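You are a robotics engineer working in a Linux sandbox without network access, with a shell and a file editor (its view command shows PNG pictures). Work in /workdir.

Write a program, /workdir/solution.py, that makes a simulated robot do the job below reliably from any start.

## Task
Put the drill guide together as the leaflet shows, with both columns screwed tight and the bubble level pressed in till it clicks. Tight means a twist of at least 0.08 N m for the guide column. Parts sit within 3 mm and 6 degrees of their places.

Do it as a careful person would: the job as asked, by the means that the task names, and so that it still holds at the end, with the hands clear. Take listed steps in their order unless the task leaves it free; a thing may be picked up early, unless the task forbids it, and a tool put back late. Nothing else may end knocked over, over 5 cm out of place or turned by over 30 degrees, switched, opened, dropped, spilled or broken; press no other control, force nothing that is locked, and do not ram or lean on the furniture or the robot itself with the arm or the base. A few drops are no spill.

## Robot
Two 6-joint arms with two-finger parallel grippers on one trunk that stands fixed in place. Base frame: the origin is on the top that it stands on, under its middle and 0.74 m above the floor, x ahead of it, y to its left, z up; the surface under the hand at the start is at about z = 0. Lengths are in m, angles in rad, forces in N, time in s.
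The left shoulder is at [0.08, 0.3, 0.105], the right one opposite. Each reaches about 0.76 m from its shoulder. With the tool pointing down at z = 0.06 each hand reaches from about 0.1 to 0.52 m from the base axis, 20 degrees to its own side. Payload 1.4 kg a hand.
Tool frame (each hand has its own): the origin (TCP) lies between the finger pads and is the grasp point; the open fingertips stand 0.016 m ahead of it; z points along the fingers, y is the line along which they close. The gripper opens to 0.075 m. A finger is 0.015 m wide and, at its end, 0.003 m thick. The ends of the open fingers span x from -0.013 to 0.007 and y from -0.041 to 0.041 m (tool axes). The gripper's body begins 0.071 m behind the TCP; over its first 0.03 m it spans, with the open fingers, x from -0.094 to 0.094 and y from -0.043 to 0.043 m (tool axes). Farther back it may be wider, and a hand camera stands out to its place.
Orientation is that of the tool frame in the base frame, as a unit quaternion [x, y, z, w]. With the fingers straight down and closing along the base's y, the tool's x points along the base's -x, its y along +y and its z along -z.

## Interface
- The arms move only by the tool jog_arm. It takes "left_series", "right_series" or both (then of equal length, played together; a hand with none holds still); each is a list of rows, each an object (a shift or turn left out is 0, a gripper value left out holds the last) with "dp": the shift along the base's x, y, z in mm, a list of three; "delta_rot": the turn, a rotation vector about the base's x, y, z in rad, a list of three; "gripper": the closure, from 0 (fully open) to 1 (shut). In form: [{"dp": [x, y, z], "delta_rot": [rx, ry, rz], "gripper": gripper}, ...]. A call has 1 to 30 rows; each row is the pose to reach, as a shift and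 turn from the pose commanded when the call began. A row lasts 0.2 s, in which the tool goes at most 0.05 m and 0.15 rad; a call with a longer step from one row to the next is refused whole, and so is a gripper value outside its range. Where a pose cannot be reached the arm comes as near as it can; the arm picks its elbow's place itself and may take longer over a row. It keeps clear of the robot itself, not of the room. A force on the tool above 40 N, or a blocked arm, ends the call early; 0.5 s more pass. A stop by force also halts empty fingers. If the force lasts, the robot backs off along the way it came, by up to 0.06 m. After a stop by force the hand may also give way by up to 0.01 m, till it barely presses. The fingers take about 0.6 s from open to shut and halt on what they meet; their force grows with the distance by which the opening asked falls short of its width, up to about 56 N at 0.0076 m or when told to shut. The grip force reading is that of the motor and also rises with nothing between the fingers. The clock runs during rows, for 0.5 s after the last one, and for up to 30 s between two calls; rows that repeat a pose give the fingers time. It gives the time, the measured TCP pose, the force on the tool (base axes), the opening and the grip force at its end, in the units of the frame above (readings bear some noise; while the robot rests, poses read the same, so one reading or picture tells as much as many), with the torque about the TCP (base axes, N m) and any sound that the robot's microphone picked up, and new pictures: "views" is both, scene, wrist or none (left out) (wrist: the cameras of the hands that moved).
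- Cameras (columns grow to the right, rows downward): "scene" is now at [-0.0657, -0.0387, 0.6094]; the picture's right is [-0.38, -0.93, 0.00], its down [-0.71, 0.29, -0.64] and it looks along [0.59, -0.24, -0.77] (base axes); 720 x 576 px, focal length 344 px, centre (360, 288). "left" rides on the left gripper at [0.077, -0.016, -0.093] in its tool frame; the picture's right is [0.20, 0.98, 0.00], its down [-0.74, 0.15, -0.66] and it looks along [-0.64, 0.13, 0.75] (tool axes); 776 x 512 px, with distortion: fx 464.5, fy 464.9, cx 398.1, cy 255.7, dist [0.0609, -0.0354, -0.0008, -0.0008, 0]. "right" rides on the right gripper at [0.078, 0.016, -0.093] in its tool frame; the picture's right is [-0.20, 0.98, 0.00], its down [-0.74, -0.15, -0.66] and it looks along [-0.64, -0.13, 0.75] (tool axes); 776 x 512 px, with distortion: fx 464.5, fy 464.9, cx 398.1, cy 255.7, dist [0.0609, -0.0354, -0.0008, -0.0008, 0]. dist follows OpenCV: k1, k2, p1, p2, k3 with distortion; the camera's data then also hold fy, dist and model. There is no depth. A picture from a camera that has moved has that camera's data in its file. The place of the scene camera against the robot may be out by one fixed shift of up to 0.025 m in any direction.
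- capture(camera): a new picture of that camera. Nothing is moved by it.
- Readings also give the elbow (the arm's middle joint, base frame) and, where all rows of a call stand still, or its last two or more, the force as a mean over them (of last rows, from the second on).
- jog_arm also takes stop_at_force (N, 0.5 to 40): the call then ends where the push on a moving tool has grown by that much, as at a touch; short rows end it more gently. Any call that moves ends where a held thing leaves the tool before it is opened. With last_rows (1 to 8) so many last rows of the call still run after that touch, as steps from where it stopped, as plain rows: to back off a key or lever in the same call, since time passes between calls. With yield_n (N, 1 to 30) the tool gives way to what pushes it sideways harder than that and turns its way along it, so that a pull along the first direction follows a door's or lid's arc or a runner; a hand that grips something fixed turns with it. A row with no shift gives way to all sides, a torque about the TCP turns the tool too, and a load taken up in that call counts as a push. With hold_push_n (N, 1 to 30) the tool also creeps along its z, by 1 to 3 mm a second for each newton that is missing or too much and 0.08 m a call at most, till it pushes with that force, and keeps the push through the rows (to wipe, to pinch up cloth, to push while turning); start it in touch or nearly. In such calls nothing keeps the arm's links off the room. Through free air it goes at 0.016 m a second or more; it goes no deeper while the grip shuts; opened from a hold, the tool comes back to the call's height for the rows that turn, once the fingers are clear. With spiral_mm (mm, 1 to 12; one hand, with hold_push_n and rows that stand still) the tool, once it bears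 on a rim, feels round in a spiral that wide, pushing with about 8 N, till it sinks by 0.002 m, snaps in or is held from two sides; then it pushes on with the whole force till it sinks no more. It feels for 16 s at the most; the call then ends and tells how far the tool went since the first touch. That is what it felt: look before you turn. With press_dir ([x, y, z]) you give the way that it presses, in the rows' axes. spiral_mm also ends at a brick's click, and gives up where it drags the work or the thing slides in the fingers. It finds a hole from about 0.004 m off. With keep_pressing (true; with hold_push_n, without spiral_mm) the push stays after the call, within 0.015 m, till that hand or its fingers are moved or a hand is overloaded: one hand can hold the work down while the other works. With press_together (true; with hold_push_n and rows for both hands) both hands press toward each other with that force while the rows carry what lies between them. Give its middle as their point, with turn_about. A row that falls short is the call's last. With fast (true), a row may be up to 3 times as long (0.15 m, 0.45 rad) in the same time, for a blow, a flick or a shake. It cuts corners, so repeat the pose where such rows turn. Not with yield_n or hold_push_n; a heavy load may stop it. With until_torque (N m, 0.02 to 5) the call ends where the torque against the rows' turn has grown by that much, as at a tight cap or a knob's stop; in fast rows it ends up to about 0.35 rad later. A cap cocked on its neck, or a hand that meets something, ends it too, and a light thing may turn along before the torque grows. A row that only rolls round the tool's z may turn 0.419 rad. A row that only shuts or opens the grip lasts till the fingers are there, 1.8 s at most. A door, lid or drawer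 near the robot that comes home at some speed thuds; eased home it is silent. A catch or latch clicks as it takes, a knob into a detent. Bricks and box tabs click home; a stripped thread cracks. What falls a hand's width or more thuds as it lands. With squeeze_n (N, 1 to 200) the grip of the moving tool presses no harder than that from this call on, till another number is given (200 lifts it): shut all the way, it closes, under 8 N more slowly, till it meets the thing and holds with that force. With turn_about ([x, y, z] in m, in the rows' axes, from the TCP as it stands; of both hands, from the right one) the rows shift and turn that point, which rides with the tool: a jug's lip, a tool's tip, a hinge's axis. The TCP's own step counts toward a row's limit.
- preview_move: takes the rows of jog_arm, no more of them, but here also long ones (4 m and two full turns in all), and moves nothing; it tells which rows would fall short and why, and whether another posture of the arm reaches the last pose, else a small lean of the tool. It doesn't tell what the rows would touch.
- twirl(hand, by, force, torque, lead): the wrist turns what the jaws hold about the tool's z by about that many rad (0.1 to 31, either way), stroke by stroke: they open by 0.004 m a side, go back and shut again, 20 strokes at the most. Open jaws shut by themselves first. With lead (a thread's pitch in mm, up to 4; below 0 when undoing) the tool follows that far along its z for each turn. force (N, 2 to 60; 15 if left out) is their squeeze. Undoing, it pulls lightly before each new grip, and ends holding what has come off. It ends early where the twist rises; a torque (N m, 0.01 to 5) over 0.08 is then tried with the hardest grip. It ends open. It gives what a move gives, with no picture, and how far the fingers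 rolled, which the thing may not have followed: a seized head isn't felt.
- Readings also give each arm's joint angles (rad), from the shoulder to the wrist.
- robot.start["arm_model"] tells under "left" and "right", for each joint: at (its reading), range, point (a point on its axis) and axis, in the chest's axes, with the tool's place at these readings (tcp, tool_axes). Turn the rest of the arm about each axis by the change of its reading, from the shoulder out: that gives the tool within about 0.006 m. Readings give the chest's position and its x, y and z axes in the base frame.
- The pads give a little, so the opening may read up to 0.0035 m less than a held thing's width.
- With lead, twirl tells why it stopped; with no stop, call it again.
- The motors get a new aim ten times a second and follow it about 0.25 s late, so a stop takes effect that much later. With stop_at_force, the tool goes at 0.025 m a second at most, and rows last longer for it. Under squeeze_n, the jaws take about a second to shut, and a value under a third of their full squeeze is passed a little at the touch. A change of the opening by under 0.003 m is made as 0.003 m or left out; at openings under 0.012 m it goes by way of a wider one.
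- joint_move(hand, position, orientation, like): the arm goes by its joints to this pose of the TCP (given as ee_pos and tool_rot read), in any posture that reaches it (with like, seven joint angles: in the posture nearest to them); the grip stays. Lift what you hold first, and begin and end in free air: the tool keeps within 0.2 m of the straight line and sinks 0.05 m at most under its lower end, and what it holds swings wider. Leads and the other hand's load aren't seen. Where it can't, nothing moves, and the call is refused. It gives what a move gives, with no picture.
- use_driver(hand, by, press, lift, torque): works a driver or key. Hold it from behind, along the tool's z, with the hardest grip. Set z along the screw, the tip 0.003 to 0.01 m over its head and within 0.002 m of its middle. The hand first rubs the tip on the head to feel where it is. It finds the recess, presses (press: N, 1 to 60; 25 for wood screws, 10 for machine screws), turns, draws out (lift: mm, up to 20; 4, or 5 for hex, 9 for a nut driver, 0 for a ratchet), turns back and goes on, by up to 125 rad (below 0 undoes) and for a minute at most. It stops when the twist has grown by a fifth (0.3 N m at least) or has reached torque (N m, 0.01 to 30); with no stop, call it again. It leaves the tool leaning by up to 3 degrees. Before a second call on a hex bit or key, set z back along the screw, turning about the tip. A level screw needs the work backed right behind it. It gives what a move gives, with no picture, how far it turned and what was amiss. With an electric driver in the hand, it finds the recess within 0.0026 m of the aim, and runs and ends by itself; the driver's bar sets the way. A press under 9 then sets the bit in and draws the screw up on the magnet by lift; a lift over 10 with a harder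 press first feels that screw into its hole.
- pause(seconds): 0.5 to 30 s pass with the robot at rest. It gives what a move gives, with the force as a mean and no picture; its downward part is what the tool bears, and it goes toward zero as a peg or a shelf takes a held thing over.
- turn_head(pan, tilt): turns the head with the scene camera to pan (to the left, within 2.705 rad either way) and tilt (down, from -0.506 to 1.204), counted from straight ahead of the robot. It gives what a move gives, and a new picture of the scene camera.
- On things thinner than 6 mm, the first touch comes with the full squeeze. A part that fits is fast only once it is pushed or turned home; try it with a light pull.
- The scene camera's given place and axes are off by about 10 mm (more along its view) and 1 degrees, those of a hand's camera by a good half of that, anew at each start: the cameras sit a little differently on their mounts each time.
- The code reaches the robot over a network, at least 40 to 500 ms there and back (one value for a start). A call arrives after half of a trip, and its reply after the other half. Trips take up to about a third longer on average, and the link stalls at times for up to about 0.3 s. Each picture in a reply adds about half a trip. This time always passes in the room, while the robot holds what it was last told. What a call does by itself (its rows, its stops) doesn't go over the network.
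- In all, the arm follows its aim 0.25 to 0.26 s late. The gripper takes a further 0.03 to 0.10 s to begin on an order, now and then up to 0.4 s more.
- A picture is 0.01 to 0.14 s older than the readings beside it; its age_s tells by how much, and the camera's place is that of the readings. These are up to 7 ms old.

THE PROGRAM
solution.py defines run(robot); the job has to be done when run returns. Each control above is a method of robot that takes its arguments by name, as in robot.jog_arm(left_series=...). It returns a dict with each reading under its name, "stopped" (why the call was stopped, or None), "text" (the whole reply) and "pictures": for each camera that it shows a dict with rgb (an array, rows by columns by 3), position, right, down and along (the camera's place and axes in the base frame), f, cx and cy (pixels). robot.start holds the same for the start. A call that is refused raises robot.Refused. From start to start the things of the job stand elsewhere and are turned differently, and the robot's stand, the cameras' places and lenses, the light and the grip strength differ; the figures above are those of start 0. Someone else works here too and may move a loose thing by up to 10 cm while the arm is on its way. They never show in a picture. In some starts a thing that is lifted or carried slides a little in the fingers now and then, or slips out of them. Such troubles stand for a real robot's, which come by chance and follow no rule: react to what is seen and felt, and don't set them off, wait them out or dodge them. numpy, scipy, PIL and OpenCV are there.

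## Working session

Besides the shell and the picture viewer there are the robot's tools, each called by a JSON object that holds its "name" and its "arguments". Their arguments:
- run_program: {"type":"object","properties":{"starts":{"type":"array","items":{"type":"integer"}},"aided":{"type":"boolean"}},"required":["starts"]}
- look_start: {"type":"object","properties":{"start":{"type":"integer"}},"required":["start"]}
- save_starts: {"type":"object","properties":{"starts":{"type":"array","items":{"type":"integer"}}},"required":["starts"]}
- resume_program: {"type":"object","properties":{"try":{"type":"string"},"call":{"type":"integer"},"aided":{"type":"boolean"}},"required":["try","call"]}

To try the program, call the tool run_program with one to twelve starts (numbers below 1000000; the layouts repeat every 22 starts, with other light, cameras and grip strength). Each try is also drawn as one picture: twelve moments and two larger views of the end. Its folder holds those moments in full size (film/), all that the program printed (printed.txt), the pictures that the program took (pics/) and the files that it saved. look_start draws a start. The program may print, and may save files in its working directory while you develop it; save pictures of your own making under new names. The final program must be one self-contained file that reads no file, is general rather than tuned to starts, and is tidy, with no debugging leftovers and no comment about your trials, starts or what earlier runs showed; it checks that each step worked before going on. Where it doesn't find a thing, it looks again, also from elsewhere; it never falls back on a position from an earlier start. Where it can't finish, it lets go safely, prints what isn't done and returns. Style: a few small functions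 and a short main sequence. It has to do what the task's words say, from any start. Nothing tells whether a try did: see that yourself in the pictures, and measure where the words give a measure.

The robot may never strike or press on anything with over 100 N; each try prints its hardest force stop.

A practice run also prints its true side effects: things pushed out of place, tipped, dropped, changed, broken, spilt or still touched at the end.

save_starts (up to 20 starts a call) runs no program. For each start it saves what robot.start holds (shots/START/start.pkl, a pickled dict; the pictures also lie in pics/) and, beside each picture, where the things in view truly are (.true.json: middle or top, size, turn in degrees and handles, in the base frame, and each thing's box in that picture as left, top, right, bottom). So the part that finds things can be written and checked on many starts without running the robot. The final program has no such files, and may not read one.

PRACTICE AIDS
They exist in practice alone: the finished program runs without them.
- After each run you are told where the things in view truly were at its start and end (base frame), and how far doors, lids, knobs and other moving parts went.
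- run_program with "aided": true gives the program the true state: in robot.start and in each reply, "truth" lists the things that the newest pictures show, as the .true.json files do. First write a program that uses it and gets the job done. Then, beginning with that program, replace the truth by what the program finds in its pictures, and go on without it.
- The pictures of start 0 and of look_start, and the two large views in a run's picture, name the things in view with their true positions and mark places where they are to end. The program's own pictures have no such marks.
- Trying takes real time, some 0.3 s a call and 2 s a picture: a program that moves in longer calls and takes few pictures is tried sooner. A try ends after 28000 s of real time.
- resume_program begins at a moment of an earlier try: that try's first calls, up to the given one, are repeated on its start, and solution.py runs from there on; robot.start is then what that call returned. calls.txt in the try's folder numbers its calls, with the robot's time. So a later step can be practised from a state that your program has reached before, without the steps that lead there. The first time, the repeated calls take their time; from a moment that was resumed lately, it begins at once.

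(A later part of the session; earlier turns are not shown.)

```bash
cd /workdir && ls -la . src dev && wc -l src/*.py && cat b.sh
```

```text
.:
total 112
drwxr-xr-x  9 agent agent  4096 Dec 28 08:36 .
drwxr-xr-x 22 root  root   4096 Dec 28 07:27 ..
drwxr-xr-x  2 agent agent  4096 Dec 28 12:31 __pycache__
-rwxr-xr-x  1 agent agent   150 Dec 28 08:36 b.sh
drwxr-xr-x  3 agent agent  4096 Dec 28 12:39 dev
drwxr-xr-x  2 agent agent  4096 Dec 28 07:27 pics
drwxr-xr-x 54 agent agent  4096 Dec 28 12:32 runs
drwxr-xr-x 26 agent agent  4096 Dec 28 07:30 shots
-rw-r--r--  1 agent agent 61568 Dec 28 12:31 solution.py
drwxr-xr-x  2 agent agent  4096 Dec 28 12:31 src
drwxr-xr-x  3 agent agent  4096 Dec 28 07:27 start0

dev:
total 2968
drwxr-xr-x 3 agent agent    4096 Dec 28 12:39 .
drwxr-xr-x 9 agent agent    4096 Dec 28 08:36 ..
-rw-r--r-- 1 agent agent     912 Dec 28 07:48 armerr.py
-rw-r--r-- 1 agent agent    2250 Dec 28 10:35 calib.pkl
-rw-r--r-- 1 agent agent    5968 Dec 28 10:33 calib.py
-rw-r--r-- 1 agent agent     655 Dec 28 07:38 crop.py
-rw-r--r-- 1 agent agent    3312 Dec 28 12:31 dbg.py
-rw-r--r-- 1 agent agent    1695 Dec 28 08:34 dims.py
-rw-r--r-- 1 agent agent     818 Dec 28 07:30 e1.py
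-rw-r--r-- 1 agent agent    1439 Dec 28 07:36 e2.py
-rw-r--r-- 1 agent agent     780 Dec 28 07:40 e3.py
-rw-r--r-- 1 agent agent    1610 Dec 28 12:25 env.py
-rw-r--r-- 1 agent agent    3334 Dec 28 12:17 errmodel.py
-rw-r--r-- 1 agent agent     948 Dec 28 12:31 fake.py
-rw-r--r-- 1 agent agent    1517 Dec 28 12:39 findtest.py
-rw-r--r-- 1 agent agent    1795 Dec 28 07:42 fing.pkl
-rw-r--r-- 1 agent agent    1233 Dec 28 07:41 fing.py
-rw-r--r-- 1 agent agent    3630 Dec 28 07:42 fing2.py
-rw-r--r-- 1 agent agent    4679 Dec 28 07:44 fit.py
-rw-r--r-- 1 agent agent    6503 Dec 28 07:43 geo.py
-rw-r--r-- 1 agent agent    1551 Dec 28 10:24 held.py
-rw-r--r-- 1 agent agent    1547 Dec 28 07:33 kin.py
-rw-r--r-- 1 agent agent    2452 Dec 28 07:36 lib0.py
-rw-r--r-- 1 agent agent 2736798 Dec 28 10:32 m1.png
-rw-r--r-- 1 agent agent     690 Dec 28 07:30 mont.py
-rw-r--r-- 1 agent agent     771 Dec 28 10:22 moves.py
-rw-r--r-- 1 agent agent  120701 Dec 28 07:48 poses.pkl
-rw-r--r-- 1 agent agent     637 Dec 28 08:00 r1.py
-rw-r--r-- 1 agent agent     960 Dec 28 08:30 r2.py
-rw-r--r-- 1 agent agent     528 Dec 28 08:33 r3.py
-rw-r--r-- 1 agent agent     946 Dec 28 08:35 r4.py
-rw-r--r-- 1 agent agent    1904 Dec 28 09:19 r5.py
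-rw-r--r-- 1 agent agent    1273 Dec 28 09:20 r6.py
-rw-r--r-- 1 agent agent    1501 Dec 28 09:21 r7.py
drwxr-xr-x 2 agent agent    4096 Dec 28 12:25 src_021
-rw-r--r-- 1 agent agent     943 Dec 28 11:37 sum.py
-rw-r--r-- 1 agent agent    1570 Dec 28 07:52 t1.py
-rw-r--r-- 1 agent agent     429 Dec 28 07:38 vl.py
-rw-r--r-- 1 agent agent    2613 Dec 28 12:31 x1.py
-rw-r--r-- 1 agent agent     230 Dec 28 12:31 x2.py
-rw-r--r-- 1 agent agent     306 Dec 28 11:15 x3.py
-rw-r--r-- 1 agent agent    1955 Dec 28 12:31 x4.py

src:
total 72
drwxr-xr-x 2 agent agent  4096 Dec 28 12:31 .
drwxr-xr-x 9 agent agent  4096 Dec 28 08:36 ..
-rw-r--r-- 1 agent agent  2469 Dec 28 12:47 a_geom.py
-rw-r--r-- 1 agent agent  9201 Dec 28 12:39 b_shapes.py
-rw-r--r-- 1 agent agent  3600 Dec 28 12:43 c_kit.py
-rw-r--r-- 1 agent agent 11694 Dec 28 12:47 d_vision.py
-rw-r--r-- 1 agent agent  7375 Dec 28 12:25 e_arm.py
-rw-r--r-- 1 agent agent  6214 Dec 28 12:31 f_cell.py
-rw-r--r-- 1 agent agent  3564 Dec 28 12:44 g_find.py
-rw-r--r-- 1 agent agent 11934 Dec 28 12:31 h_steps.py
   89 src/a_geom.py
  193 src/b_shapes.py
   61 src/c_kit.py
  194 src/d_vision.py
  151 src/e_arm.py
  120 src/f_cell.py
   70 src/g_find.py
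  294 src/h_steps.py
 1172 total
#!/bin/bash
# dev build: b.sh dev/xN.py
cd /workdir && cat src/[a-y]_*.py dev/dbg.py dev/x1.py "$@" > solution.py && python -m py_compile solution.py
```

```bash
cd /workdir && cat src/a_geom.py src/b_shapes.py src/c_kit.py
```

```text
"""Puts the drill guide together with the right arm, guided by its hand camera.

Each picture is matched with a model of the kit, edge by edge. That gives the true pose of the
hand, of the parts and of the part in the fingers, so every move is aimed by what is seen.
"""
from collections import namedtuple

import cv2
import numpy as np
from scipy.ndimage import gaussian_filter1d
from scipy.spatial import ConvexHull
from scipy.spatial.transform import Rotation

MM = 0.001
DEG = np.pi / 180
UP = np.array([0.0, 0.0, 1.0])


class Trouble(Exception):
    """A step cannot be finished."""


# ---------------------------------------------------------------- poses

def rotation(vector):
    return cv2.Rodrigues(np.asarray(vector, float))[0]


def rotvec(matrix):
    return Rotation.from_matrix(matrix).as_rotvec()


def pose(place=(0, 0, 0), turn=np.eye(3)):
    result = np.eye(4)
    result[:3, :3], result[:3, 3] = turn, place
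    return result


def upright(x, y, z, yaw=0.0):
    return pose((x, y, z), rotation(yaw * UP))


def inverse(frame):
    return pose(-frame[:3, :3].T @ frame[:3, 3], frame[:3, :3].T)


def carry(frame, points):
    return np.asarray(points) @ frame[:3, :3].T + frame[:3, 3]


def unit(vectors):
    return vectors / (np.linalg.norm(vectors, axis=-1, keepdims=True) + 1e-12)


def heading(frame):
    return np.arctan2(frame[1, 0], frame[0, 0])


def change(start, end):
    """The shift and the turn that lead from one pose to another."""
    return np.r_[end[:3, 3] - start[:3, 3], rotvec(end[:3, :3] @ start[:3, :3].T)]


def changed(frame, step):
    return pose(frame[:3, 3] + step[:3], rotation(step[3:]) @ frame[:3, :3])


def between(start, end, share):
    return changed(start, share * change(start, end))


def apart(start, end):
    """The distance and the angle between two poses."""
    cosine = (np.trace(end[:3, :3] @ start[:3, :3].T) - 1) / 2
    return np.linalg.norm(end[:3, 3] - start[:3, 3]), np.arccos(np.clip(cosine, -1, 1))


def line(start, end, stride):
    """Poses along the straight way, the end included."""
    distance, angle = apart(start, end)
    count = int(max(distance / stride, angle / min(0.12, 6 * stride))) + 1
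    return [between(start, end, k / count) for k in range(1, count + 1)]


def aim(azimuth, lean):
    """Tool axes: fingers down, leaned towards the azimuth, closing level and across it."""
    return rotation(azimuth * UP) @ rotation((0, -lean, 0)) @ np.diag([-1.0, 1.0, -1.0])


# ---------------------------------------------------------------- shapes

# How the colour changes from inside a part to outside it; zero allows any change.
DARK, PALE, ANY = (0.58, 0.58, 0.58), (-0.58, -0.58, -0.58), (0.0, 0.0, 0.0)
TEAL, ORANGE, YELLOW = (0.85, -0.35, -0.35), (-0.6, 0.55, 0.55), (-0.4, -0.3, 0.9)


def edge_rows(points, along, outward, tint, comb=0.0):
    """Edge samples, one per row: point, tangent, outward direction, tint, coil pitch."""
    columns = [np.broadcast_to(c, points.shape) for c in (points, along, outward, tint)]
    return np.hstack(columns + [np.full((len(points), 1), comb)])


class Solid:
    """A convex shape, given by the normals of its faces and its extent along them."""

    def __init__(self, faces, extent):
        self.faces, self.extent = faces, extent

    def hides(self, eye, points, margin):
        """Whether the shape, grown by the margin, lies between the eye and each point."""
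        room = self.extent + margin - self.faces @ eye
        rate = (points - eye) @ self.faces.T
        cross = room / np.where(np.abs(rate) < 1e-9, 1e-9, rate)
        enter = np.where(rate < -1e-9, cross, 0).max(1)
        return enter < np.where(rate < -1e-9, 1, cross).min(1)


class Block(Solid):
    """An upright prism with rounded corners, given in mm; a rod if it is all corner."""

    def __init__(self, radius, low, high, tint, at=(0, 0), half=None, bevel=0.0, comb=0.0, gap=3.0):
        self.radius, self.low, self.high = radius * MM, low * MM, high * MM
        self.tint, self.bevel, self.comb, self.gap = tint, bevel * MM, comb * MM, gap * MM
        self.at = np.array(at) * MM
        self.core = np.array(half or (radius, radius)) * MM - self.radius
        self.rim, self.out = self.trace()
        angles = np.arange(24) * np.pi / 12
        walls = np.c_[np.cos(angles), np.sin(angles)]
        super().__init__(np.r_[np.c_[walls, np.zeros(24)], [UP, -UP]],
                         np.r_[walls @ self.at + np.abs(walls) @ self.core + self.radius, self.high, -self.low])

    def trace(self):
        """Points round the prism and their outward normals."""
        count = 4 * max(4, int(np.ceil(np.pi / 2 * self.radius / self.gap))) if self.radius else 0
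        angles = (np.arange(count) + 0.5) * 2 * np.pi / max(count, 1)
        out = [np.c_[np.cos(angles), np.sin(angles)]]
        rim = [np.sign(out[0]) * self.core + self.radius * out[0]]
        for normal in np.r_[np.eye(2), -np.eye(2)]:
            span = np.abs(normal[::-1]) * self.core
            count = int(2 * span.max() / self.gap)
            steps = (np.arange(count)[:, None] + 0.5) * 2 / max(count, 1) - 1
            rim.append(normal * (self.core + self.radius) + steps * span)
            out.append(np.tile(normal, (count, 1)))
        return [np.pad(np.vstack(rows), ((0, 0), (0, 1))) for rows in ([r + self.at for r in rim], out)]

    def edges(self, eye):
        """The outline seen from the eye, and the creases of an unbevelled block."""
        rows = [self.sides(eye)]
        along = np.cross(UP, self.out)
        for height, sign in ((self.high, 1), (self.low, -1)):
            points = self.rim + height * UP
            front = ((eye - points) * self.out).sum(1)
            above = sign * (eye[2] - height)
            flat = (np.abs(front) > abs(above))[:, None]
            points = points - self.bevel * np.where(flat, self.out, sign * UP)
            outward = unit(self.out + sign * UP)
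            rows.append(edge_rows(points, along, outward, self.tint)[(front > 0) != (above > 0)])
            if above > 0 and not self.bevel:
                rows.append(edge_rows(points, along, outward, ANY)[front > 0])
        return np.vstack(rows)

    def sides(self, eye):
        count = max(2, int((self.high - self.low) / self.gap))
        heights = np.linspace(self.low + self.bevel + MM, self.high - self.bevel - MM, count)
        rows = []
        for sign in (1, -1):
            centre = self.at
            for _ in range(3):
                sight = eye[:2] - centre
                graze = np.arccos(min(0.99, self.radius / np.linalg.norm(sight)))
                angle = np.arctan2(sight[1], sight[0]) + sign * graze
                normal = np.array([np.cos(angle), np.sin(angle), 0.0])
                centre = self.at + np.sign(normal[:2]) * self.core
            foot = np.r_[centre, 0] + self.radius * normal
            rows.append(edge_rows(foot + heights[:, None] * UP, UP, normal, self.tint, self.comb))
        return np.vstack(rows)

    def distance(self, points):
        level = np.linalg.norm(np.maximum(np.abs(points[:, :2] - self.at) - self.core, 0), axis=1) - self.radius
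        upward = np.maximum(points[:, 2] - self.high, self.low - points[:, 2])
        return np.where((level > 0) & (upward > 0), np.hypot(level, upward), np.maximum(level, upward))


class Hole(Block):
    """The bevelled mouth of a bore in a top face."""

    def __init__(self, radius, height, at=(0, 0), bevel=0.8):
        super().__init__(radius, height - bevel, height, DARK, at, bevel=bevel, gap=2.0)

    def edges(self, eye):
        above = eye[2] - self.high
        front = ((eye - self.rim) * self.out).sum(1)
        points = self.rim + np.where((front > above)[:, None], self.high * UP + self.bevel * self.out, self.low * UP)
        steep = above > 0.2 * np.linalg.norm(eye[:2] - self.at)
        return edge_rows(points, np.cross(UP, self.out), self.out, DARK)[:len(points) * steep]


class Body:
    """Something rigid, with its pose in its parent's frame."""

    def __init__(self, name, parent=None, local=np.eye(4), blocks=(), holes=()):
        self.name, self.parent, self.local = name, parent, local.copy()
        self.blocks, self.holes = blocks, holes

    @property
    def size(self):
        """Its greatest radius and its height."""
        return max(block.radius + block.core.max() for block in self.blocks), max(block.high for block in self.blocks)

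    @property
    def middle(self):
        return carry(self.world, self.size[1] / 2 * UP)

    @property
    def world(self):
        return self.parent.world @ self.local if self.parent else self.local

    def chain(self):
        return [self] + (self.parent.chain() if self.parent else [])

    def attach(self, parent, world=None):
        world = self.world if world is None else world
        self.parent, self.local = parent, inverse(parent.world) @ world if parent else world

    def edges(self, eye):
        """Edge samples in the body's frame that its own blocks leave in view."""
        rows = np.vstack([block.edges(eye) for block in self.blocks])
        for block in self.blocks:
            rows = rows[~block.hides(eye, rows[:, :3], -0.5 * MM - block.bevel / 2)]
        return np.vstack([rows] + [hole.edges(eye) for hole in self.holes])

    def hides(self, eye, points, margin):
        into = inverse(self.world)
        return np.any([block.hides(carry(into, eye), carry(into, points), margin) for block in self.blocks], axis=0)

    def distance(self, points):
        points = carry(inverse(self.world), points)
        return np.min([block.distance(points) for block in self.blocks], axis=0)

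    def skin(self):
        """Points all over the body's walls, in its own frame."""
        return np.vstack([block.rim[::int(7 * MM / block.gap)] + height * UP for block in self.blocks
                          for height in np.linspace(block.low, block.high, 2 + int(100 * (block.high - block.low)))])


class Fingers(Body):
    """Both fingers, in the tool's frame."""

    # outer root, outer knee, outer tip, near and far corner of the pad's tip, far and near corner of its root
    CORNERS = MM * np.array([[6.1, 23.9, -51.5], [6.1, 7.5, -12.4], [5.9, 2.7, 15.6], [4.9, 0.1, 15.5],
                             [-7.6, -0.4, 13.1], [-57.6, 2.7, -43.1], [4.7, 2.7, -50.9]])
    ROOT = MM * np.array([[10, 0, -62], [10, 28, -62], [-70, 0, -62], [-50, 28, -62], [10, 28, -48]])
    width = 0.075

    def placed(self, points, side):
        return (points + (0, self.width / 2, 0)) * (1, side, 1)

    def hulls(self):
        parts = self.CORNERS[1:5], np.r_[self.CORNERS[[0, 1, 3, 4, 5, 6]], self.ROOT]
        return [self.placed(part, side) for part in parts for side in (1, -1)]

    def adjust(self, width):
        self.width = width
        planes = [ConvexHull(hull).equations for hull in self.hulls()]
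        self.blocks = [Solid(rows[:, :3], -rows[:, 3]) for rows in planes]

    def edges(self, eye):
        rows = []
        for side in (1, -1):
            corners = self.placed(self.CORNERS, side)
            lines = [(0, 1, 14), (1, 2, 6), (2, 3, 2)]
            if side * eye[1] < self.width / 2 - 4 * MM:
                lines += [(3, 4, 4), (4, 5, 16)]
            for first, last, count in lines:
                start, along = corners[first], corners[last] - corners[first]
                outward = unit(np.cross(along, start - eye))
                outward *= np.sign(outward @ (start - corners.mean(0)))
                points = start + np.linspace(0.12, 0.88, count)[:, None] * along
                rows.append(edge_rows(points, unit(along), outward, DARK))
        return np.vstack(rows)


# ---------------------------------------------------------------- the kit (mm)

BOARD_TOP, PLATE_TOP, STUD_TOP, LEAFLET_FOOT = 12, 30.1, 41.7, 140
STUDS, PIN_HOLES, RECESS = ((48, 0), (-48, 0)), ((24, 36), (-24, 36)), (0, -34)
PEGS = (7.5, (-123, 2)), (7.5, (-188, 2)), (3.5, (-150, 65)), (3.5, (-225, 65))

SHAPES = {
    "board": ([Block(0, 1.4, BOARD_TOP, PALE, half=(250, 110), gap=6),
               Block(3.2, BOARD_TOP, 19.9, DARK, (-215, -62), (17, 17)),
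               Block(3.2, BOARD_TOP, 25.7, DARK, (-140, -62), (38, 13))]
              + [Block(radius, BOARD_TOP, 26, DARK, at) for radius, at in PEGS], []),
    "base": ([Block(10.3, 14.4, PLATE_TOP, TEAL, half=(75, 50))]
             + [Block(4, PLATE_TOP, STUD_TOP, ANY, at, bevel=0.9) for at in STUDS],
             [Hole(9.4, PLATE_TOP, at, 0.5) for at in ((0, 0), RECESS)]
             + [Hole(6.25, PLATE_TOP, at, 0.5) for at in PIN_HOLES]),
    "bushing": ([Block(9, 0, 15, YELLOW, bevel=1.0, gap=2), Block(12.85, 15, 27.2, YELLOW, bevel=0.8, gap=2)],
                [Hole(4.5, 27.2, bevel=1.75)]),
    "pin": ([Block(5.9, 0, 42.2, DARK, bevel=1.15, gap=1.5)], []),
    "level": ([Block(8.9, 0, 15.4, YELLOW, bevel=0.9, gap=1.5)], []),
    "column": ([Block(8, 0, 148.4, ANY, gap=2), Block(6.3, 148.4, 150.2, ANY, gap=2)], []),
    "spring": ([Block(11.4, 0.6, 69.6, DARK, bevel=0.8, comb=5.5, gap=2)], []),
    "carriage": ([Block(12.6, 0.3, 24, ORANGE, half=(66, 19))], [Hole(8.4, 24, at, 1.3) for at in STUDS + ((0, 0),)]),
    "stand": ([Block(25.9, 0, 62, ANY)], []),
    "spindle": ([Block(4, 0, 62, ANY, bevel=2.0, gap=2), Block(8, 62, 91, ANY, bevel=0.8, gap=2),
                 Block(14, 91, 99, DARK, bevel=0.8, gap=2), Block(10.2, 95, 126.5, DARK, bevel=0.8, gap=6)], []),
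}

# Where the parts are packed on the board: only the places to look at first.
PACKING = {"base": [(0, 30, 12)], "bushing": [(-215, -62, 12)], "pin": [(-117, -62, 12), (-163, -62, 12)],
           "level": [(140, -68, 12)], "column": [(-150, 65, 12), (-225, 65, 12)],
           "spring": [(-123, 2, 12), (-188, 2, 12)], "carriage": [(180, -12, 12)],
           "stand": [(200, 68, 12)], "spindle": [(200, 68, 16)]}


class Kit:
    """The board and all the parts."""

    def __init__(self):
        self.board = Body("board", None, np.eye(4), *SHAPES["board"])
        self.parts = {name: [Body(name, self.board, pose(np.array(at) * MM), *SHAPES[name]) for at in places]
                      for name, places in PACKING.items()}
        self.base = self.parts["base"][0]
        self.bodies = [self.board] + [part for parts in self.parts.values() for part in parts]

    def floor(self, points):
        """The height of the table, the board or the base's plate under each point."""
        heights = np.zeros(len(points))
        for body in self.bodies[:2]:
            slab, local = body.blocks[0], carry(inverse(body.world), points) * (1, 1, 0)
            heights[slab.distance(local + slab.high * UP) < 1e-6] = body.world[2, 3] + slab.high
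        return heights

    def clearance(self, tools, spheres, ignore=()):
        """For each tool pose, the gap from the spheres to the table, the leaflet's side and the bodies."""
        tools = np.array(tools)
        points = (spheres[:, :3] @ tools[:, :3, :3].transpose(0, 2, 1) + tools[:, None, :3, 3]).reshape(-1, 3)
        _, y, z = carry(inverse(self.board.world), points).T
        gaps = [z, LEAFLET_FOOT * MM + 0.36 * z - y] + [b.distance(points) for b in self.bodies if b not in ignore]
        return (np.min(gaps, axis=0).reshape(len(tools), -1) - spheres[:, 3]).min(1)
```

```bash
cd /workdir && cat src/d_vision.py src/e_arm.py src/f_cell.py
```

```text
# ---------------------------------------------------------------- seeing

WIDE, FINE = (24, 16), (10, 7, 4, 3, 2)


def sample(image, pixels):
    pixels = pixels.astype(np.float32)
    return cv2.remap(image, pixels[..., 0], pixels[..., 1], cv2.INTER_LINEAR, borderMode=cv2.BORDER_REPLICATE)


def doubt(tilt, yaw, across, height):
    """How far a pose may be off in its parent's axes, given in degrees and mm."""
    return np.array([across * MM, across * MM, height * MM, tilt * DEG, tilt * DEG, yaw * DEG]) + 1e-7


class View:
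    """An undistorted picture of the hand camera, and the fitting of bodies to it."""

    def __init__(self, picture, camera, fingers):
        self.camera, self.fingers = camera, fingers
        self.focal = np.array([picture["f"], picture.get("fy", picture["f"])])
        self.centre = np.array([picture["cx"], picture["cy"]])
        lens = np.array([[self.focal[0], 0, self.centre[0]], [0, self.focal[1], self.centre[1]], [0, 0, 1]])
        bend = np.array(picture.get("dist", np.zeros(5)))
        rgb = cv2.undistort(picture["rgb"], lens, bend)
        self.rgb = cv2.GaussianBlur(rgb.astype(np.float32), (0, 0), 0.7)
        self.frame = (cv2.undistort(np.full(rgb.shape[:2], 255, np.uint8), lens, bend) == 255).astype(np.uint8)
        self.frame = cv2.erode(self.frame, np.ones((9, 9)), borderValue=0)
        self.frame[-50:] = 0
        self.clear = self.frame * (1 - self.finger_mask())
        self.support = {}

    def project(self, points):
        return np.clip(points[..., :2] / np.maximum(points[..., 2:], MM) * self.focal + self.centre, -5000, 5000)

    def finger_mask(self):
        mask = np.zeros_like(self.frame)
        for hull in self.fingers.hulls():
            pixels = self.project(carry(inverse(self.camera.local), hull))
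            cv2.fillConvexPoly(mask, cv2.convexHull(np.int32(np.round(pixels))), 1)
        return cv2.dilate(mask, np.ones((7, 7)))

    def outline(self, body, others):
        """The body's edge samples that are in sight."""
        eye = self.camera.world[:3, 3]
        rows = body.edges(carry(inverse(body.world), eye))
        if not len(rows):
            return rows
        points = carry(inverse(self.camera.world) @ body.world, rows[:, :3])
        between_fingers = self.fingers.parent in body.chain() and body.name in ("fingers", "column")
        free = sample(self.frame if between_fingers else self.clear, self.project(points)[None])[0]
        rows = rows[(points[:, 2] > 0.02) & (free > 0)]
        for other in others + [self.fingers] * between_fingers:
            if other is not body and len(rows):
                margin = -0.7 * MM if other.name in ("board", "base") else 0.7 * MM
                rows = rows[~other.hides(eye, carry(body.world, rows[:, :3]), margin)]
        return rows

    def pixels(self, body, rows):
        """Where edge samples lie in the picture, their outward normals, and pixels per metre along them."""
        to_camera = inverse(self.camera.world) @ body.world
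        pixels, ahead, outside = (self.project(carry(to_camera, rows[:, :3] + 1e-4 * step))
                                  for step in (0, rows[:, 3:6], rows[:, 6:9]))
        normals = unit((ahead - pixels)[:, ::-1] * (1, -1))
        normals *= np.where(((outside - pixels) * normals).sum(1) < 0, -1, 1)[:, None]
        return pixels, normals, np.linalg.norm(ahead - pixels, axis=1) * 1e4

    def match(self, body, rows, reach):
        """The nearest fitting edge across each sample: its pixel, the normal and a weight."""
        pixels, normals, scale = self.pixels(body, rows)
        steps = np.arange(-reach - 2, reach + 2.1, 0.5)
        line = pixels[:, None] + normals[:, None] * steps[None, :, None]
        along = normals[:, None, ::-1] * (1, -1)
        if rows[:, 12].any():
            pitch = (rows[:, 12] * scale)[:, None, None]
            profile = np.min([sample(self.rgb, line + k * pitch * along) for k in np.linspace(-0.5, 0.5, 9)], axis=0)
        else:
            profile = np.mean([sample(self.rgb, line + k * along) for k in (-1.5, 0, 1.5)], axis=0)
        rise, steps = profile[:, 2:] - profile[:, :-2], steps[1:-1]
        tinted = np.maximum(np.einsum("ijk,ik->ij", rise, rows[:, 9:12]), 0)
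        gleam = gaussian_filter1d(rise.mean(2, keepdims=True), 5, axis=1, mode="nearest")
        slope = np.where(rows[:, 9:12].any(1)[:, None], tinted, 1.5 * np.linalg.norm(rise - gleam, axis=2))
        peaks = (slope[:, 1:-1] >= slope[:, :-2]) & (slope[:, 1:-1] > slope[:, 2:])
        best = (slope[:, 1:-1] * peaks * np.exp(-0.5 * (steps[1:-1] / reach) ** 2)).argmax(1) + 1
        index = np.arange(len(rows))
        before, top, after = (slope[index, best + k] for k in (-1, 0, 1))
        offset = steps[best] + np.clip(0.25 * (before - after) / np.minimum(before - 2 * top + after, -1e-6), -1, 1)
        contrast = top * peaks[index, best - 1] / (profile[index, best + 1].mean(1) + 20)
        return pixels + normals * offset[:, None], normals, np.clip((contrast - 0.02) / 0.08, 0, 1)

    def misfit(self, body, rows, found, normals, movers):
        """Each sample's distance from its edge in pixels, and how it changes as the movers move."""
        points = carry(body.world, rows[:, :3])
        seen = carry(inverse(self.camera.world), points)
        error = ((self.project(seen) - found) * normals).sum(1)
        pull = normals * self.focal / seen[:, 2:]
        pull = np.c_[pull, -(pull * seen[:, :2]).sum(1) / seen[:, 2]] @ self.camera.world[:3, :3].T
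        rates = np.zeros((len(rows), 6 * len(movers)))
        for k, mover in enumerate(movers):
            sign = (mover in body.chain()) - (mover in self.camera.chain())
            if sign:
                axes = mover.world[:3, :3] @ mover.local[:3, :3].T
                rates[:, 6 * k:6 * k + 6] = sign * np.c_[pull @ axes, np.cross(points - mover.world[:3, 3], pull) @ axes]
        return error, rates

    def fit(self, bodies, doubts, reaches, others, also=()):
        """Moves the doubted bodies so that the edges of the bodies lie on those of this picture and any further ones."""
        movers, views = list(doubts), (self, *also)
        start = [mover.local for mover in movers]
        prior = np.concatenate([doubts[mover] for mover in movers]) ** -2
        shift = np.zeros(len(prior))
        for reach in reaches:
            outlines = [(view, body, view.outline(body, others)) for view in views for body in bodies]
            matches = [(view, body, rows, *view.match(body, rows, reach)) for view, body, rows in outlines if len(rows)]
            spread = max(0.6, reach / 4)
            for _ in range(4):
                stiffness, push = np.diag(prior), prior * shift
                for view, body, rows, found, normals, weight in matches:
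                    error, rates = view.misfit(body, rows, found, normals, movers)
                    weight = weight / (spread ** 2 + error ** 2) / (1 + (error / spread / 3) ** 2) / 3
                    stiffness = stiffness + rates.T @ (rates * weight[:, None])
                    push = push + rates.T @ (error * weight)
                shift = shift - np.linalg.solve(stiffness, push)
                for mover, local, step in zip(movers, start, shift.reshape(-1, 6)):
                    mover.local = changed(local, step)
        for view, body, _ in outlines:
            view.support[body] = 0, 0.0
        for view, body, rows, found, normals, weight in matches:
            hits = (np.abs(view.misfit(body, rows, found, normals, [])[0]) < 1.2) & (weight > 0.1)
            view.support[body] = len(rows), hits.mean()

    def tally(self, bodies):
        """How many of the bodies' samples were in sight in the last fit, and the share that lay on edges."""
        counts, shares = np.array([self.support.get(body, (0, 0.0)) for body in bodies]).T
        return counts.sum(), counts @ shares / max(counts.sum(), 1)

    def shows(self, bodies, share, count=15):
        return (np.array(self.tally(bodies)) >= (count, share)).all()

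    def merit(self, bodies):
        count, share = self.tally(bodies)
        return count * (share - 0.7)

    def refit(self, bodies, mover, wide, shifts, others, count):
        """Fits afresh with the mover shifted in each way, and keeps a fit that the picture bears out clearly better."""
        first = best = self.merit(bodies) + 0.1 * self.tally(bodies)[0], mover.local, dict(self.support)
        for shift in shifts:
            mover.local = pose(shift) @ first[1]
            self.fit(bodies, {mover: wide}, WIDE + FINE, others)
            if self.merit(bodies) > best[0] and self.shows(bodies, 0.62, count):
                best = self.merit(bodies), mover.local, dict(self.support)
        _, mover.local, self.support = best
        return best is not first

    def keep(self, known):
        """Makes the view stay true when the hand moves on, and blanks out the known parts and the edges of board and base."""
        self.camera, mask = Body("camera", None, self.camera.world), np.zeros_like(self.clear)
        for body in known:
            for block in body.blocks * (body.name not in ("board", "base")):
                corners = np.r_[block.rim + block.low * UP, block.rim + block.high * UP]
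                corners = carry(inverse(self.camera.world) @ body.world, corners)
                if corners[:, 2].min() > 0.02:
                    cv2.fillConvexPoly(mask, cv2.convexHull(np.int32(self.project(corners))), 1)
            rows = self.outline(body, known)
            pixels, normals, scale = self.pixels(body, rows)
            for pixel, along in zip(pixels, normals[:, ::-1] * (1, -1) * scale[:, None] * body.blocks[0].gap / 2):
                cv2.line(mask, *(np.int32(pixel + side * along) for side in (1, -1)), 1)
        self.clear = self.clear * (1 - cv2.dilate(mask, np.ones((5, 5))))

    def scan(self, body, stances, spots, step):
        """The body in each stance on the spots where its outline parts the colours well, with scores, best first."""
        shade = cv2.GaussianBlur(np.log(self.rgb + 12), (0, 0), 1.5)
        eye, to_camera = self.camera.world[:3, 3], inverse(self.camera.world)
        spots = spots[(np.abs(self.project(carry(to_camera, spots)) - self.centre) < 1.2 * self.centre).all(1)]
        tiles, found = np.round(spots[:, :2] / 0.04), []
        for tile in np.unique(tiles, axis=0):
            near = spots[(tiles == tile).all(1)]
            for stance in stances:
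                rows = body.edges(carry(inverse(stance), eye - near.mean(0)))
                rows = rows[rows[:, 9:12].any(1) | (body.name in ("column", "spindle"))]
                rows = rows[::max(1, len(rows) // 50)]
                points, along = carry(stance, rows[:, :3]), rows[:, 3:6] @ stance[:3, :3].T
                across = unit(np.cross(along, points + near.mean(0) - eye))
                across *= np.sign((across * (rows[:, 6:9] @ stance[:3, :3].T)).sum(1))[:, None]
                inside, outside = (self.project(carry(to_camera, points + side * step * across + near[:, None]))
                                   for side in (-0.8, 0.8))
                seen = np.prod([sample(self.clear, at) for at in (inside, outside, (inside + outside) / 2)], axis=0)
                contrast = sample(shade, outside) - sample(shade, inside)
                gain = np.where(rows[:, 9:12].any(1), (contrast * rows[:, 9:12]).sum(2), 3.5 * contrast.std(2))
                score = (np.clip(gain / 0.35, -0.5, 1) * seen).sum(1) / (0.6 * seen.sum(1) + 0.4 * len(rows))
                found.append((score.max(), pose(near[score.argmax()]) @ stance))
        return sorted(found, key=lambda option: -option[0])


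# ---------------------------------------------------------------- the arm

JOINTS = [0, 1, 3, 4, 5, 6]
FULL_OPENING = 0.075
CAMERA_BODY = np.array([86, 16, -102]) * MM


# Slices through a finger (mm): tool z, x of its far edge, thickness.
FINGER_SLICES = ((14, -7, 3), (10, -10, 3.5), (5, -15, 4.5), (0, -19, 5.5), (-6, -25, 6.5), (-12, -30, 7.5),
                 (-20, -37, 11), (-30, -46, 15), (-40, -58, 19), (-52, -94, 24))


def hand_spheres(opening):
    """Spheres that cover the hand, one per row: centre in the tool's frame, radius."""
    rows = [(x, side * (opening / MM + thick) / 2, z, thick / 2) for z, far, thick in FINGER_SLICES for side in (1, -1)
            for x in np.linspace(6 - thick / 2, far + thick / 2, int((6 - far) / max(thick / 2, 4)) + 1)]
    rails = [(x, y, -83, 12) for x in np.linspace(-82, 0, 8) for y in np.linspace(-33, 33, 7)]
    wrist = [(-44, 0, z, 33) for z in range(-110, -200, -20)] + [(-44, 0, -220, 50)]
    camera = [(x, 12, x / 6 - 118, 9) for x in range(-10, 70, 12)] + [(86, 16, -102, 24)]
    return np.array(rows + rails + wrist + camera) * MM


class Linkage:
    """The right arm's joints, and how the true pose of the tool differs from the read one."""

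    def __init__(self, start):
        model, chest = start["arm_model"]["right"], np.array(start["chest position"])
        self.zero, self.limits = np.array(model["at"])[JOINTS], np.array(model["range"])[JOINTS]
        self.points, self.axes = np.array(model["point"])[JOINTS] + chest, unit(np.array(model["axis"])[JOINTS])
        self.tool = pose(model["tcp"] + chest, Rotation.from_matrix(np.array(model["tool_axes"]).T).as_matrix())
        self.offsets, self.rest, self.learnt_at = np.zeros(6), np.zeros(6), np.zeros(6)
        self.weight, self.evidence = np.diag(np.r_[[3 * DEG] * 6, 0.03, 0.03, 0.01] ** -2), np.zeros(9)

    def forward(self, angles):
        """The tool's pose, a point on each joint's axis, and how the tool shifts and turns with each joint."""
        link, points, axes = np.eye(4), [], []
        for point, axis, angle in zip(self.points, self.axes, angles - self.zero):
            points.append(carry(link, point))
            axes.append(link[:3, :3] @ axis)
            turn = rotation(axis * angle)
            link = link @ pose(point - turn @ point, turn)
        tool = link @ self.tool
        return tool, points, np.c_[np.cross(axes, tool[:3, 3] - points), axes].T

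    def error(self, angles):
        return self.forward(angles)[2] @ self.offsets + self.rest

    def learn(self, angles, error, sure):
        """Takes in a seen error; a sure one also tells of the offset in each joint and in the map."""
        rates = self.forward(angles)[2]
        if sure:
            effects = np.c_[rates, np.eye(6, 3)]
            news = min(1, np.abs(angles - self.learnt_at).max() / 0.3 + 0.05)
            weighted = news * effects.T / doubt(0.6, 0.6, 2, 2) ** 2
            self.weight, self.evidence = self.weight + weighted @ effects, self.evidence + weighted @ error
            self.offsets, self.learnt_at = np.linalg.solve(self.weight, self.evidence)[:6], angles
        self.rest = error - rates @ self.offsets

    def solve(self, goal, angles):
        """Joint angles for a true pose and their least distance from a limit, below zero if out of reach."""
        for _ in range(40):
            tool, points, rates = self.forward(angles)
            miss = change(changed(tool, rates @ self.offsets + self.rest), goal)
            if np.abs(miss).max() < 1e-4:
                upper_arm = np.linspace(points[1], points[2], 20)
                room = np.linalg.norm(upper_arm - carry(tool, CAMERA_BODY), axis=1).min() - 0.04
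                return angles, min(*(angles - self.limits[:, 0]), *(self.limits[:, 1] - angles), 6 * room)
            step = np.linalg.solve(rates.T @ rates + 1e-5 * np.eye(6), rates.T @ miss)
            angles = angles + step * min(1, 0.4 / np.abs(step).max())
        return angles, -1.0


class Arm:
    """Moves the right hand. `tool` is its true pose: the reading, corrected by what the pictures showed."""

    def __init__(self, robot):
        self.robot, self.linkage, self.clicks = robot, Linkage(robot.start), 0
        self.tool = Body("tool")
        self.fingers = Fingers("fingers", self.tool)
        self.take(robot.start)
        picture = robot.start["pictures"]["right"]
        axes = Rotation.from_matrix(np.array([picture["right"], picture["down"], picture["along"]]).T)
        self.camera = Body("camera", self.tool, inverse(self.read) @ pose(picture["position"], axes.as_matrix()))

    def take(self, reply):
        self.reply = reply
        self.read = pose(reply["right_ee_pos"], Rotation.from_quat(reply["right_tool_rot"]).as_matrix())
        self.angles = np.array(reply["right_joint angles"])[JOINTS]
        self.clicks += "snap" in reply.get("text", "")
        self.fingers.adjust(reply["right_width"])
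        self.tool.local = changed(self.read, self.linkage.error(self.angles))

    def learn(self, sure):
        self.linkage.learn(self.angles, change(self.read, self.tool.local), sure)

    def picture(self):
        return View(self.robot.capture(camera="right")["pictures"]["right"], self.camera, self.fingers)

    def jog(self, rows, **options):
        self.take(self.robot.jog_arm(right_series=rows, **options))
        return not self.reply["stopped"]

    def follow(self, goals):
        """How the true poses will read, and how near the joints come to a limit: below zero if out of reach."""
        angles, least, readings = self.angles, np.inf, []
        for goal in goals:
            angles, margin = self.linkage.solve(goal, angles)
            readings.append(changed(goal, -self.linkage.error(angles)))
            least = min(least, margin)
            if least < 0:
                break
        return readings, least

    def leeway(self, goals):
        return self.follow(goals)[1]

    @staticmethod
    def rows(start, readings):
        steps = [change(start, reading) for reading in readings]
        return [{"dp": list(step[:3] / MM), "delta_rot": list(step[3:])} for step in steps]

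    def clears_body(self, goals):
        """Whether the robot would take these true poses without meeting itself."""
        rows = self.rows(self.read, self.follow(goals)[0])
        return "robot's body" not in self.robot.preview_move(right_series=rows)["text"]

    def move(self, *goals, stride=0.025, **options):
        """Takes the tool through true poses; tells whether nothing stopped it."""
        poses = [self.tool.world]
        for goal in goals:
            poses += line(poses[-1], goal, stride)
        readings, leeway = self.follow(poses[1:])
        if leeway < 0:
            raise Trouble("a pose is out of reach")
        readings.insert(0, self.read)
        for first in range(0, len(readings) - 1, 29):
            rows = self.rows(readings[first], readings[first + 1:first + 30])
            if not self.jog(rows + rows[-1:], **options):
                return False
        return True

    def shift(self, vector, **options):
        return self.move(pose(vector) @ self.tool.world, **options)

    def open(self, width):
        self.jog([{"gripper": float(np.clip(1 - width / FULL_OPENING, 0, 1))}] * 2)

    def grip(self, force):
        self.jog([{"gripper": 1.0}] * 4, squeeze_n=force)


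# ---------------------------------------------------------------- hand and eye together

BERTH = 16 * MM
STAR = np.r_[np.zeros((1, 3)), np.eye(3), -np.eye(3)]

# How far a part may shift along and turn about the tool's axes while it is held fast, and when it has slid.
HELD_FAST = np.r_[np.array([0.4, 0.15, 0.4]) * MM, np.array([0.3, 0.7, 0.3]) * DEG]
SLID = np.r_[np.array([3.5, 0.25, 3.5]) * MM, np.array([0.5, 6, 0.5]) * DEG]


class Cell:
    """The arm and the kit, and what is known of them."""

    def __init__(self, robot):
        self.arm, self.kit = Arm(robot), Kit()
        self.pads = Body("pads", self.arm.tool)
        self.wanted, self.held, self.grasp = None, None, None
        self.strays = set()
        self.dice = np.random.default_rng(0)

    def look(self, wide=False, doubts=()):
        """Takes a picture and brings the hand, the base, the wanted part and the doubted ones into line with it."""
        arm, kit = self.arm, self.kit
        view = arm.picture()
        scenery = [body for body in kit.bodies if body is not self.held]
        movable = [body for body in scenery if body in (kit.base, self.wanted) and body.parent is kit.board]
        loose = {body: doubt(1, 2, 1, 0.5) if body in self.strays else doubt(0, 0.5, 0.7, 0) for body in movable}
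        loose[arm.tool] = doubt(0.8, 0.8, 4, 3) if wide else doubt(0.6, 0.6, 2, 2)
        loose.update(doubts)
        if wide:
            view.fit(scenery, {arm.tool: loose[arm.tool]}, WIDE, kit.bodies)
        view.fit(scenery, loose, FINE, kit.bodies)
        if not view.shows(scenery, 0.68):
            view.refit(scenery, arm.tool, doubt(1, 1, 4, 4), 8 * MM * STAR, kit.bodies, 80)
        for body in movable:
            count = 60 if body is kit.base else 20
            if not view.shows([body], 0.55) and view.refit([body], body, doubt(0, 5, 6, 0), STAR[:1], kit.bodies, count):
                view.fit(scenery, loose, FINE, kit.bodies)
        arm.learn(sure=view.shows(scenery, 0.68, 120))
        if self.held:
            self.watch(view, wide)
        return view

    def watch(self, view, wide):
        """Finds how the part lies in the fingers now, as it may have turned or slid."""
        self.pads.local = self.grasp
        view.fit([self.held], {self.pads: HELD_FAST}, FINE, self.kit.bodies)
        if wide or not view.shows([self.held], 0.7):
            spare = carry(self.held.world, self.held.skin())[:, 2].max() - self.arm.tool.world[2, 3] + 10 * MM
            drops = np.outer(np.arange(0, max(spare * wide, MM), 6 * MM), -self.arm.tool.world[2, :3])
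            if view.refit([self.held], self.pads, SLID, drops, self.kit.bodies, 20):
                self.grasp = self.pads.local

    def clasp(self, part, point, across):
        """Ties a part to the hand, with its gripped point midway between the pads and square to them."""
        local = inverse(self.arm.tool.world) @ part.world
        self.grasp = self.pads.local = pose(carry(local, point) * (1, 0, 1))
        square = rotation(np.cross(local[:3, :3] @ across, (0, 1, 0))) @ local[:3, :3]
        self.held, part.parent, part.local = part, self.pads, pose(-square @ point, square)

    def in_hand(self):
        return inverse(self.arm.tool.world) @ self.held.world

    def spheres(self):
        """Spheres that cover the hand and what it holds."""
        spheres = hand_spheres(self.arm.fingers.width)
        if self.held:
            return np.r_[spheres, np.pad(carry(self.in_hand(), self.held.skin()), ((0, 0), (0, 1)))]
        return spheres

    def near(self, tool, spread):
        """A random pose near the given one, mostly higher and nearer to the arm."""
        upright_load = self.held and self.held.world[2, 2] > 0.9
        lean = 0 if upright_load else self.dice.uniform(-2, 6) * spread
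        turn = rotation(self.dice.normal(0, 5 * spread) * UP) @ tool[:3, :3] @ rotation((0, -lean, 0))
        return pose(tool[:3, 3] + self.dice.normal((-0.3, -0.5, 0.6), 1.0) * spread, turn)

    def route(self, goal):
        """A way to the goal that is in reach and gives everything a berth, grown from both ends."""
        spheres, ends = self.spheres(), np.array([self.arm.tool.world, goal])
        gaps = self.kit.clearance(ends, spheres, [self.held])

        def free(start, end):
            poses = np.array(line(start, end, 0.008))
            away = np.linalg.norm(poses[:, None, :3, 3] - ends[:, :3, 3], axis=2)
            need = np.minimum(BERTH, (gaps - MM + 0.15 * away).min(1))
            return (self.kit.clearance(poses, spheres, [self.held]) >= need).all() and self.arm.leeway(poses[::-2]) > 0.02

        trees, sample = ([[ends[0]]], [[ends[1]]]), goal
        for count in range(600):
            ways = [min(tree, key=lambda way: np.dot(apart(way[-1], sample), (1, 0.1))) for tree in trees]
            links = [free(way[-1], sample) for way in ways]
            if all(links):
                way, short = ways[0] + [sample] + ways[1][::-1], [ends[0]]
                while len(way) > 1:
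                    way = way[next((k for k in range(len(way) - 1, 1, -1) if free(way[0], way[k])), 1):]
                    short.append(way[0])
                return short[1:]
            for tree, way, link in zip(trees, ways, links):
                tree += [way + [sample]] * int(link)
            start, end = (tree[self.dice.integers(len(tree))][-1] for tree in trees)
            sample = self.near(between(start, end, self.dice.choice([0, 0.3, 0.5, 0.7, 1])), min(0.05, 0.02 + count * MM))
        raise Trouble("no clear way was found")

    def travel(self, goal):
        for waypoint in self.route(goal):
            if not self.arm.move(waypoint):
                raise Trouble("the arm was stopped on its way")
        return self.look(wide=True)

    def ease(self, tools, opening, ignore):
        """How well tool poses suit, from 1 at best to below 0: by reach and by the room round the hand."""
        reach = self.arm.leeway(tools) / 0.25
        if reach < 0:
            return -9
        spheres = hand_spheres(opening)
        spheres[spheres[:, 2] > -15 * MM, 3] -= 10 * MM
        return min(1, reach, self.kit.clearance(tools, spheres, ignore).min() / (12 * MM))
```

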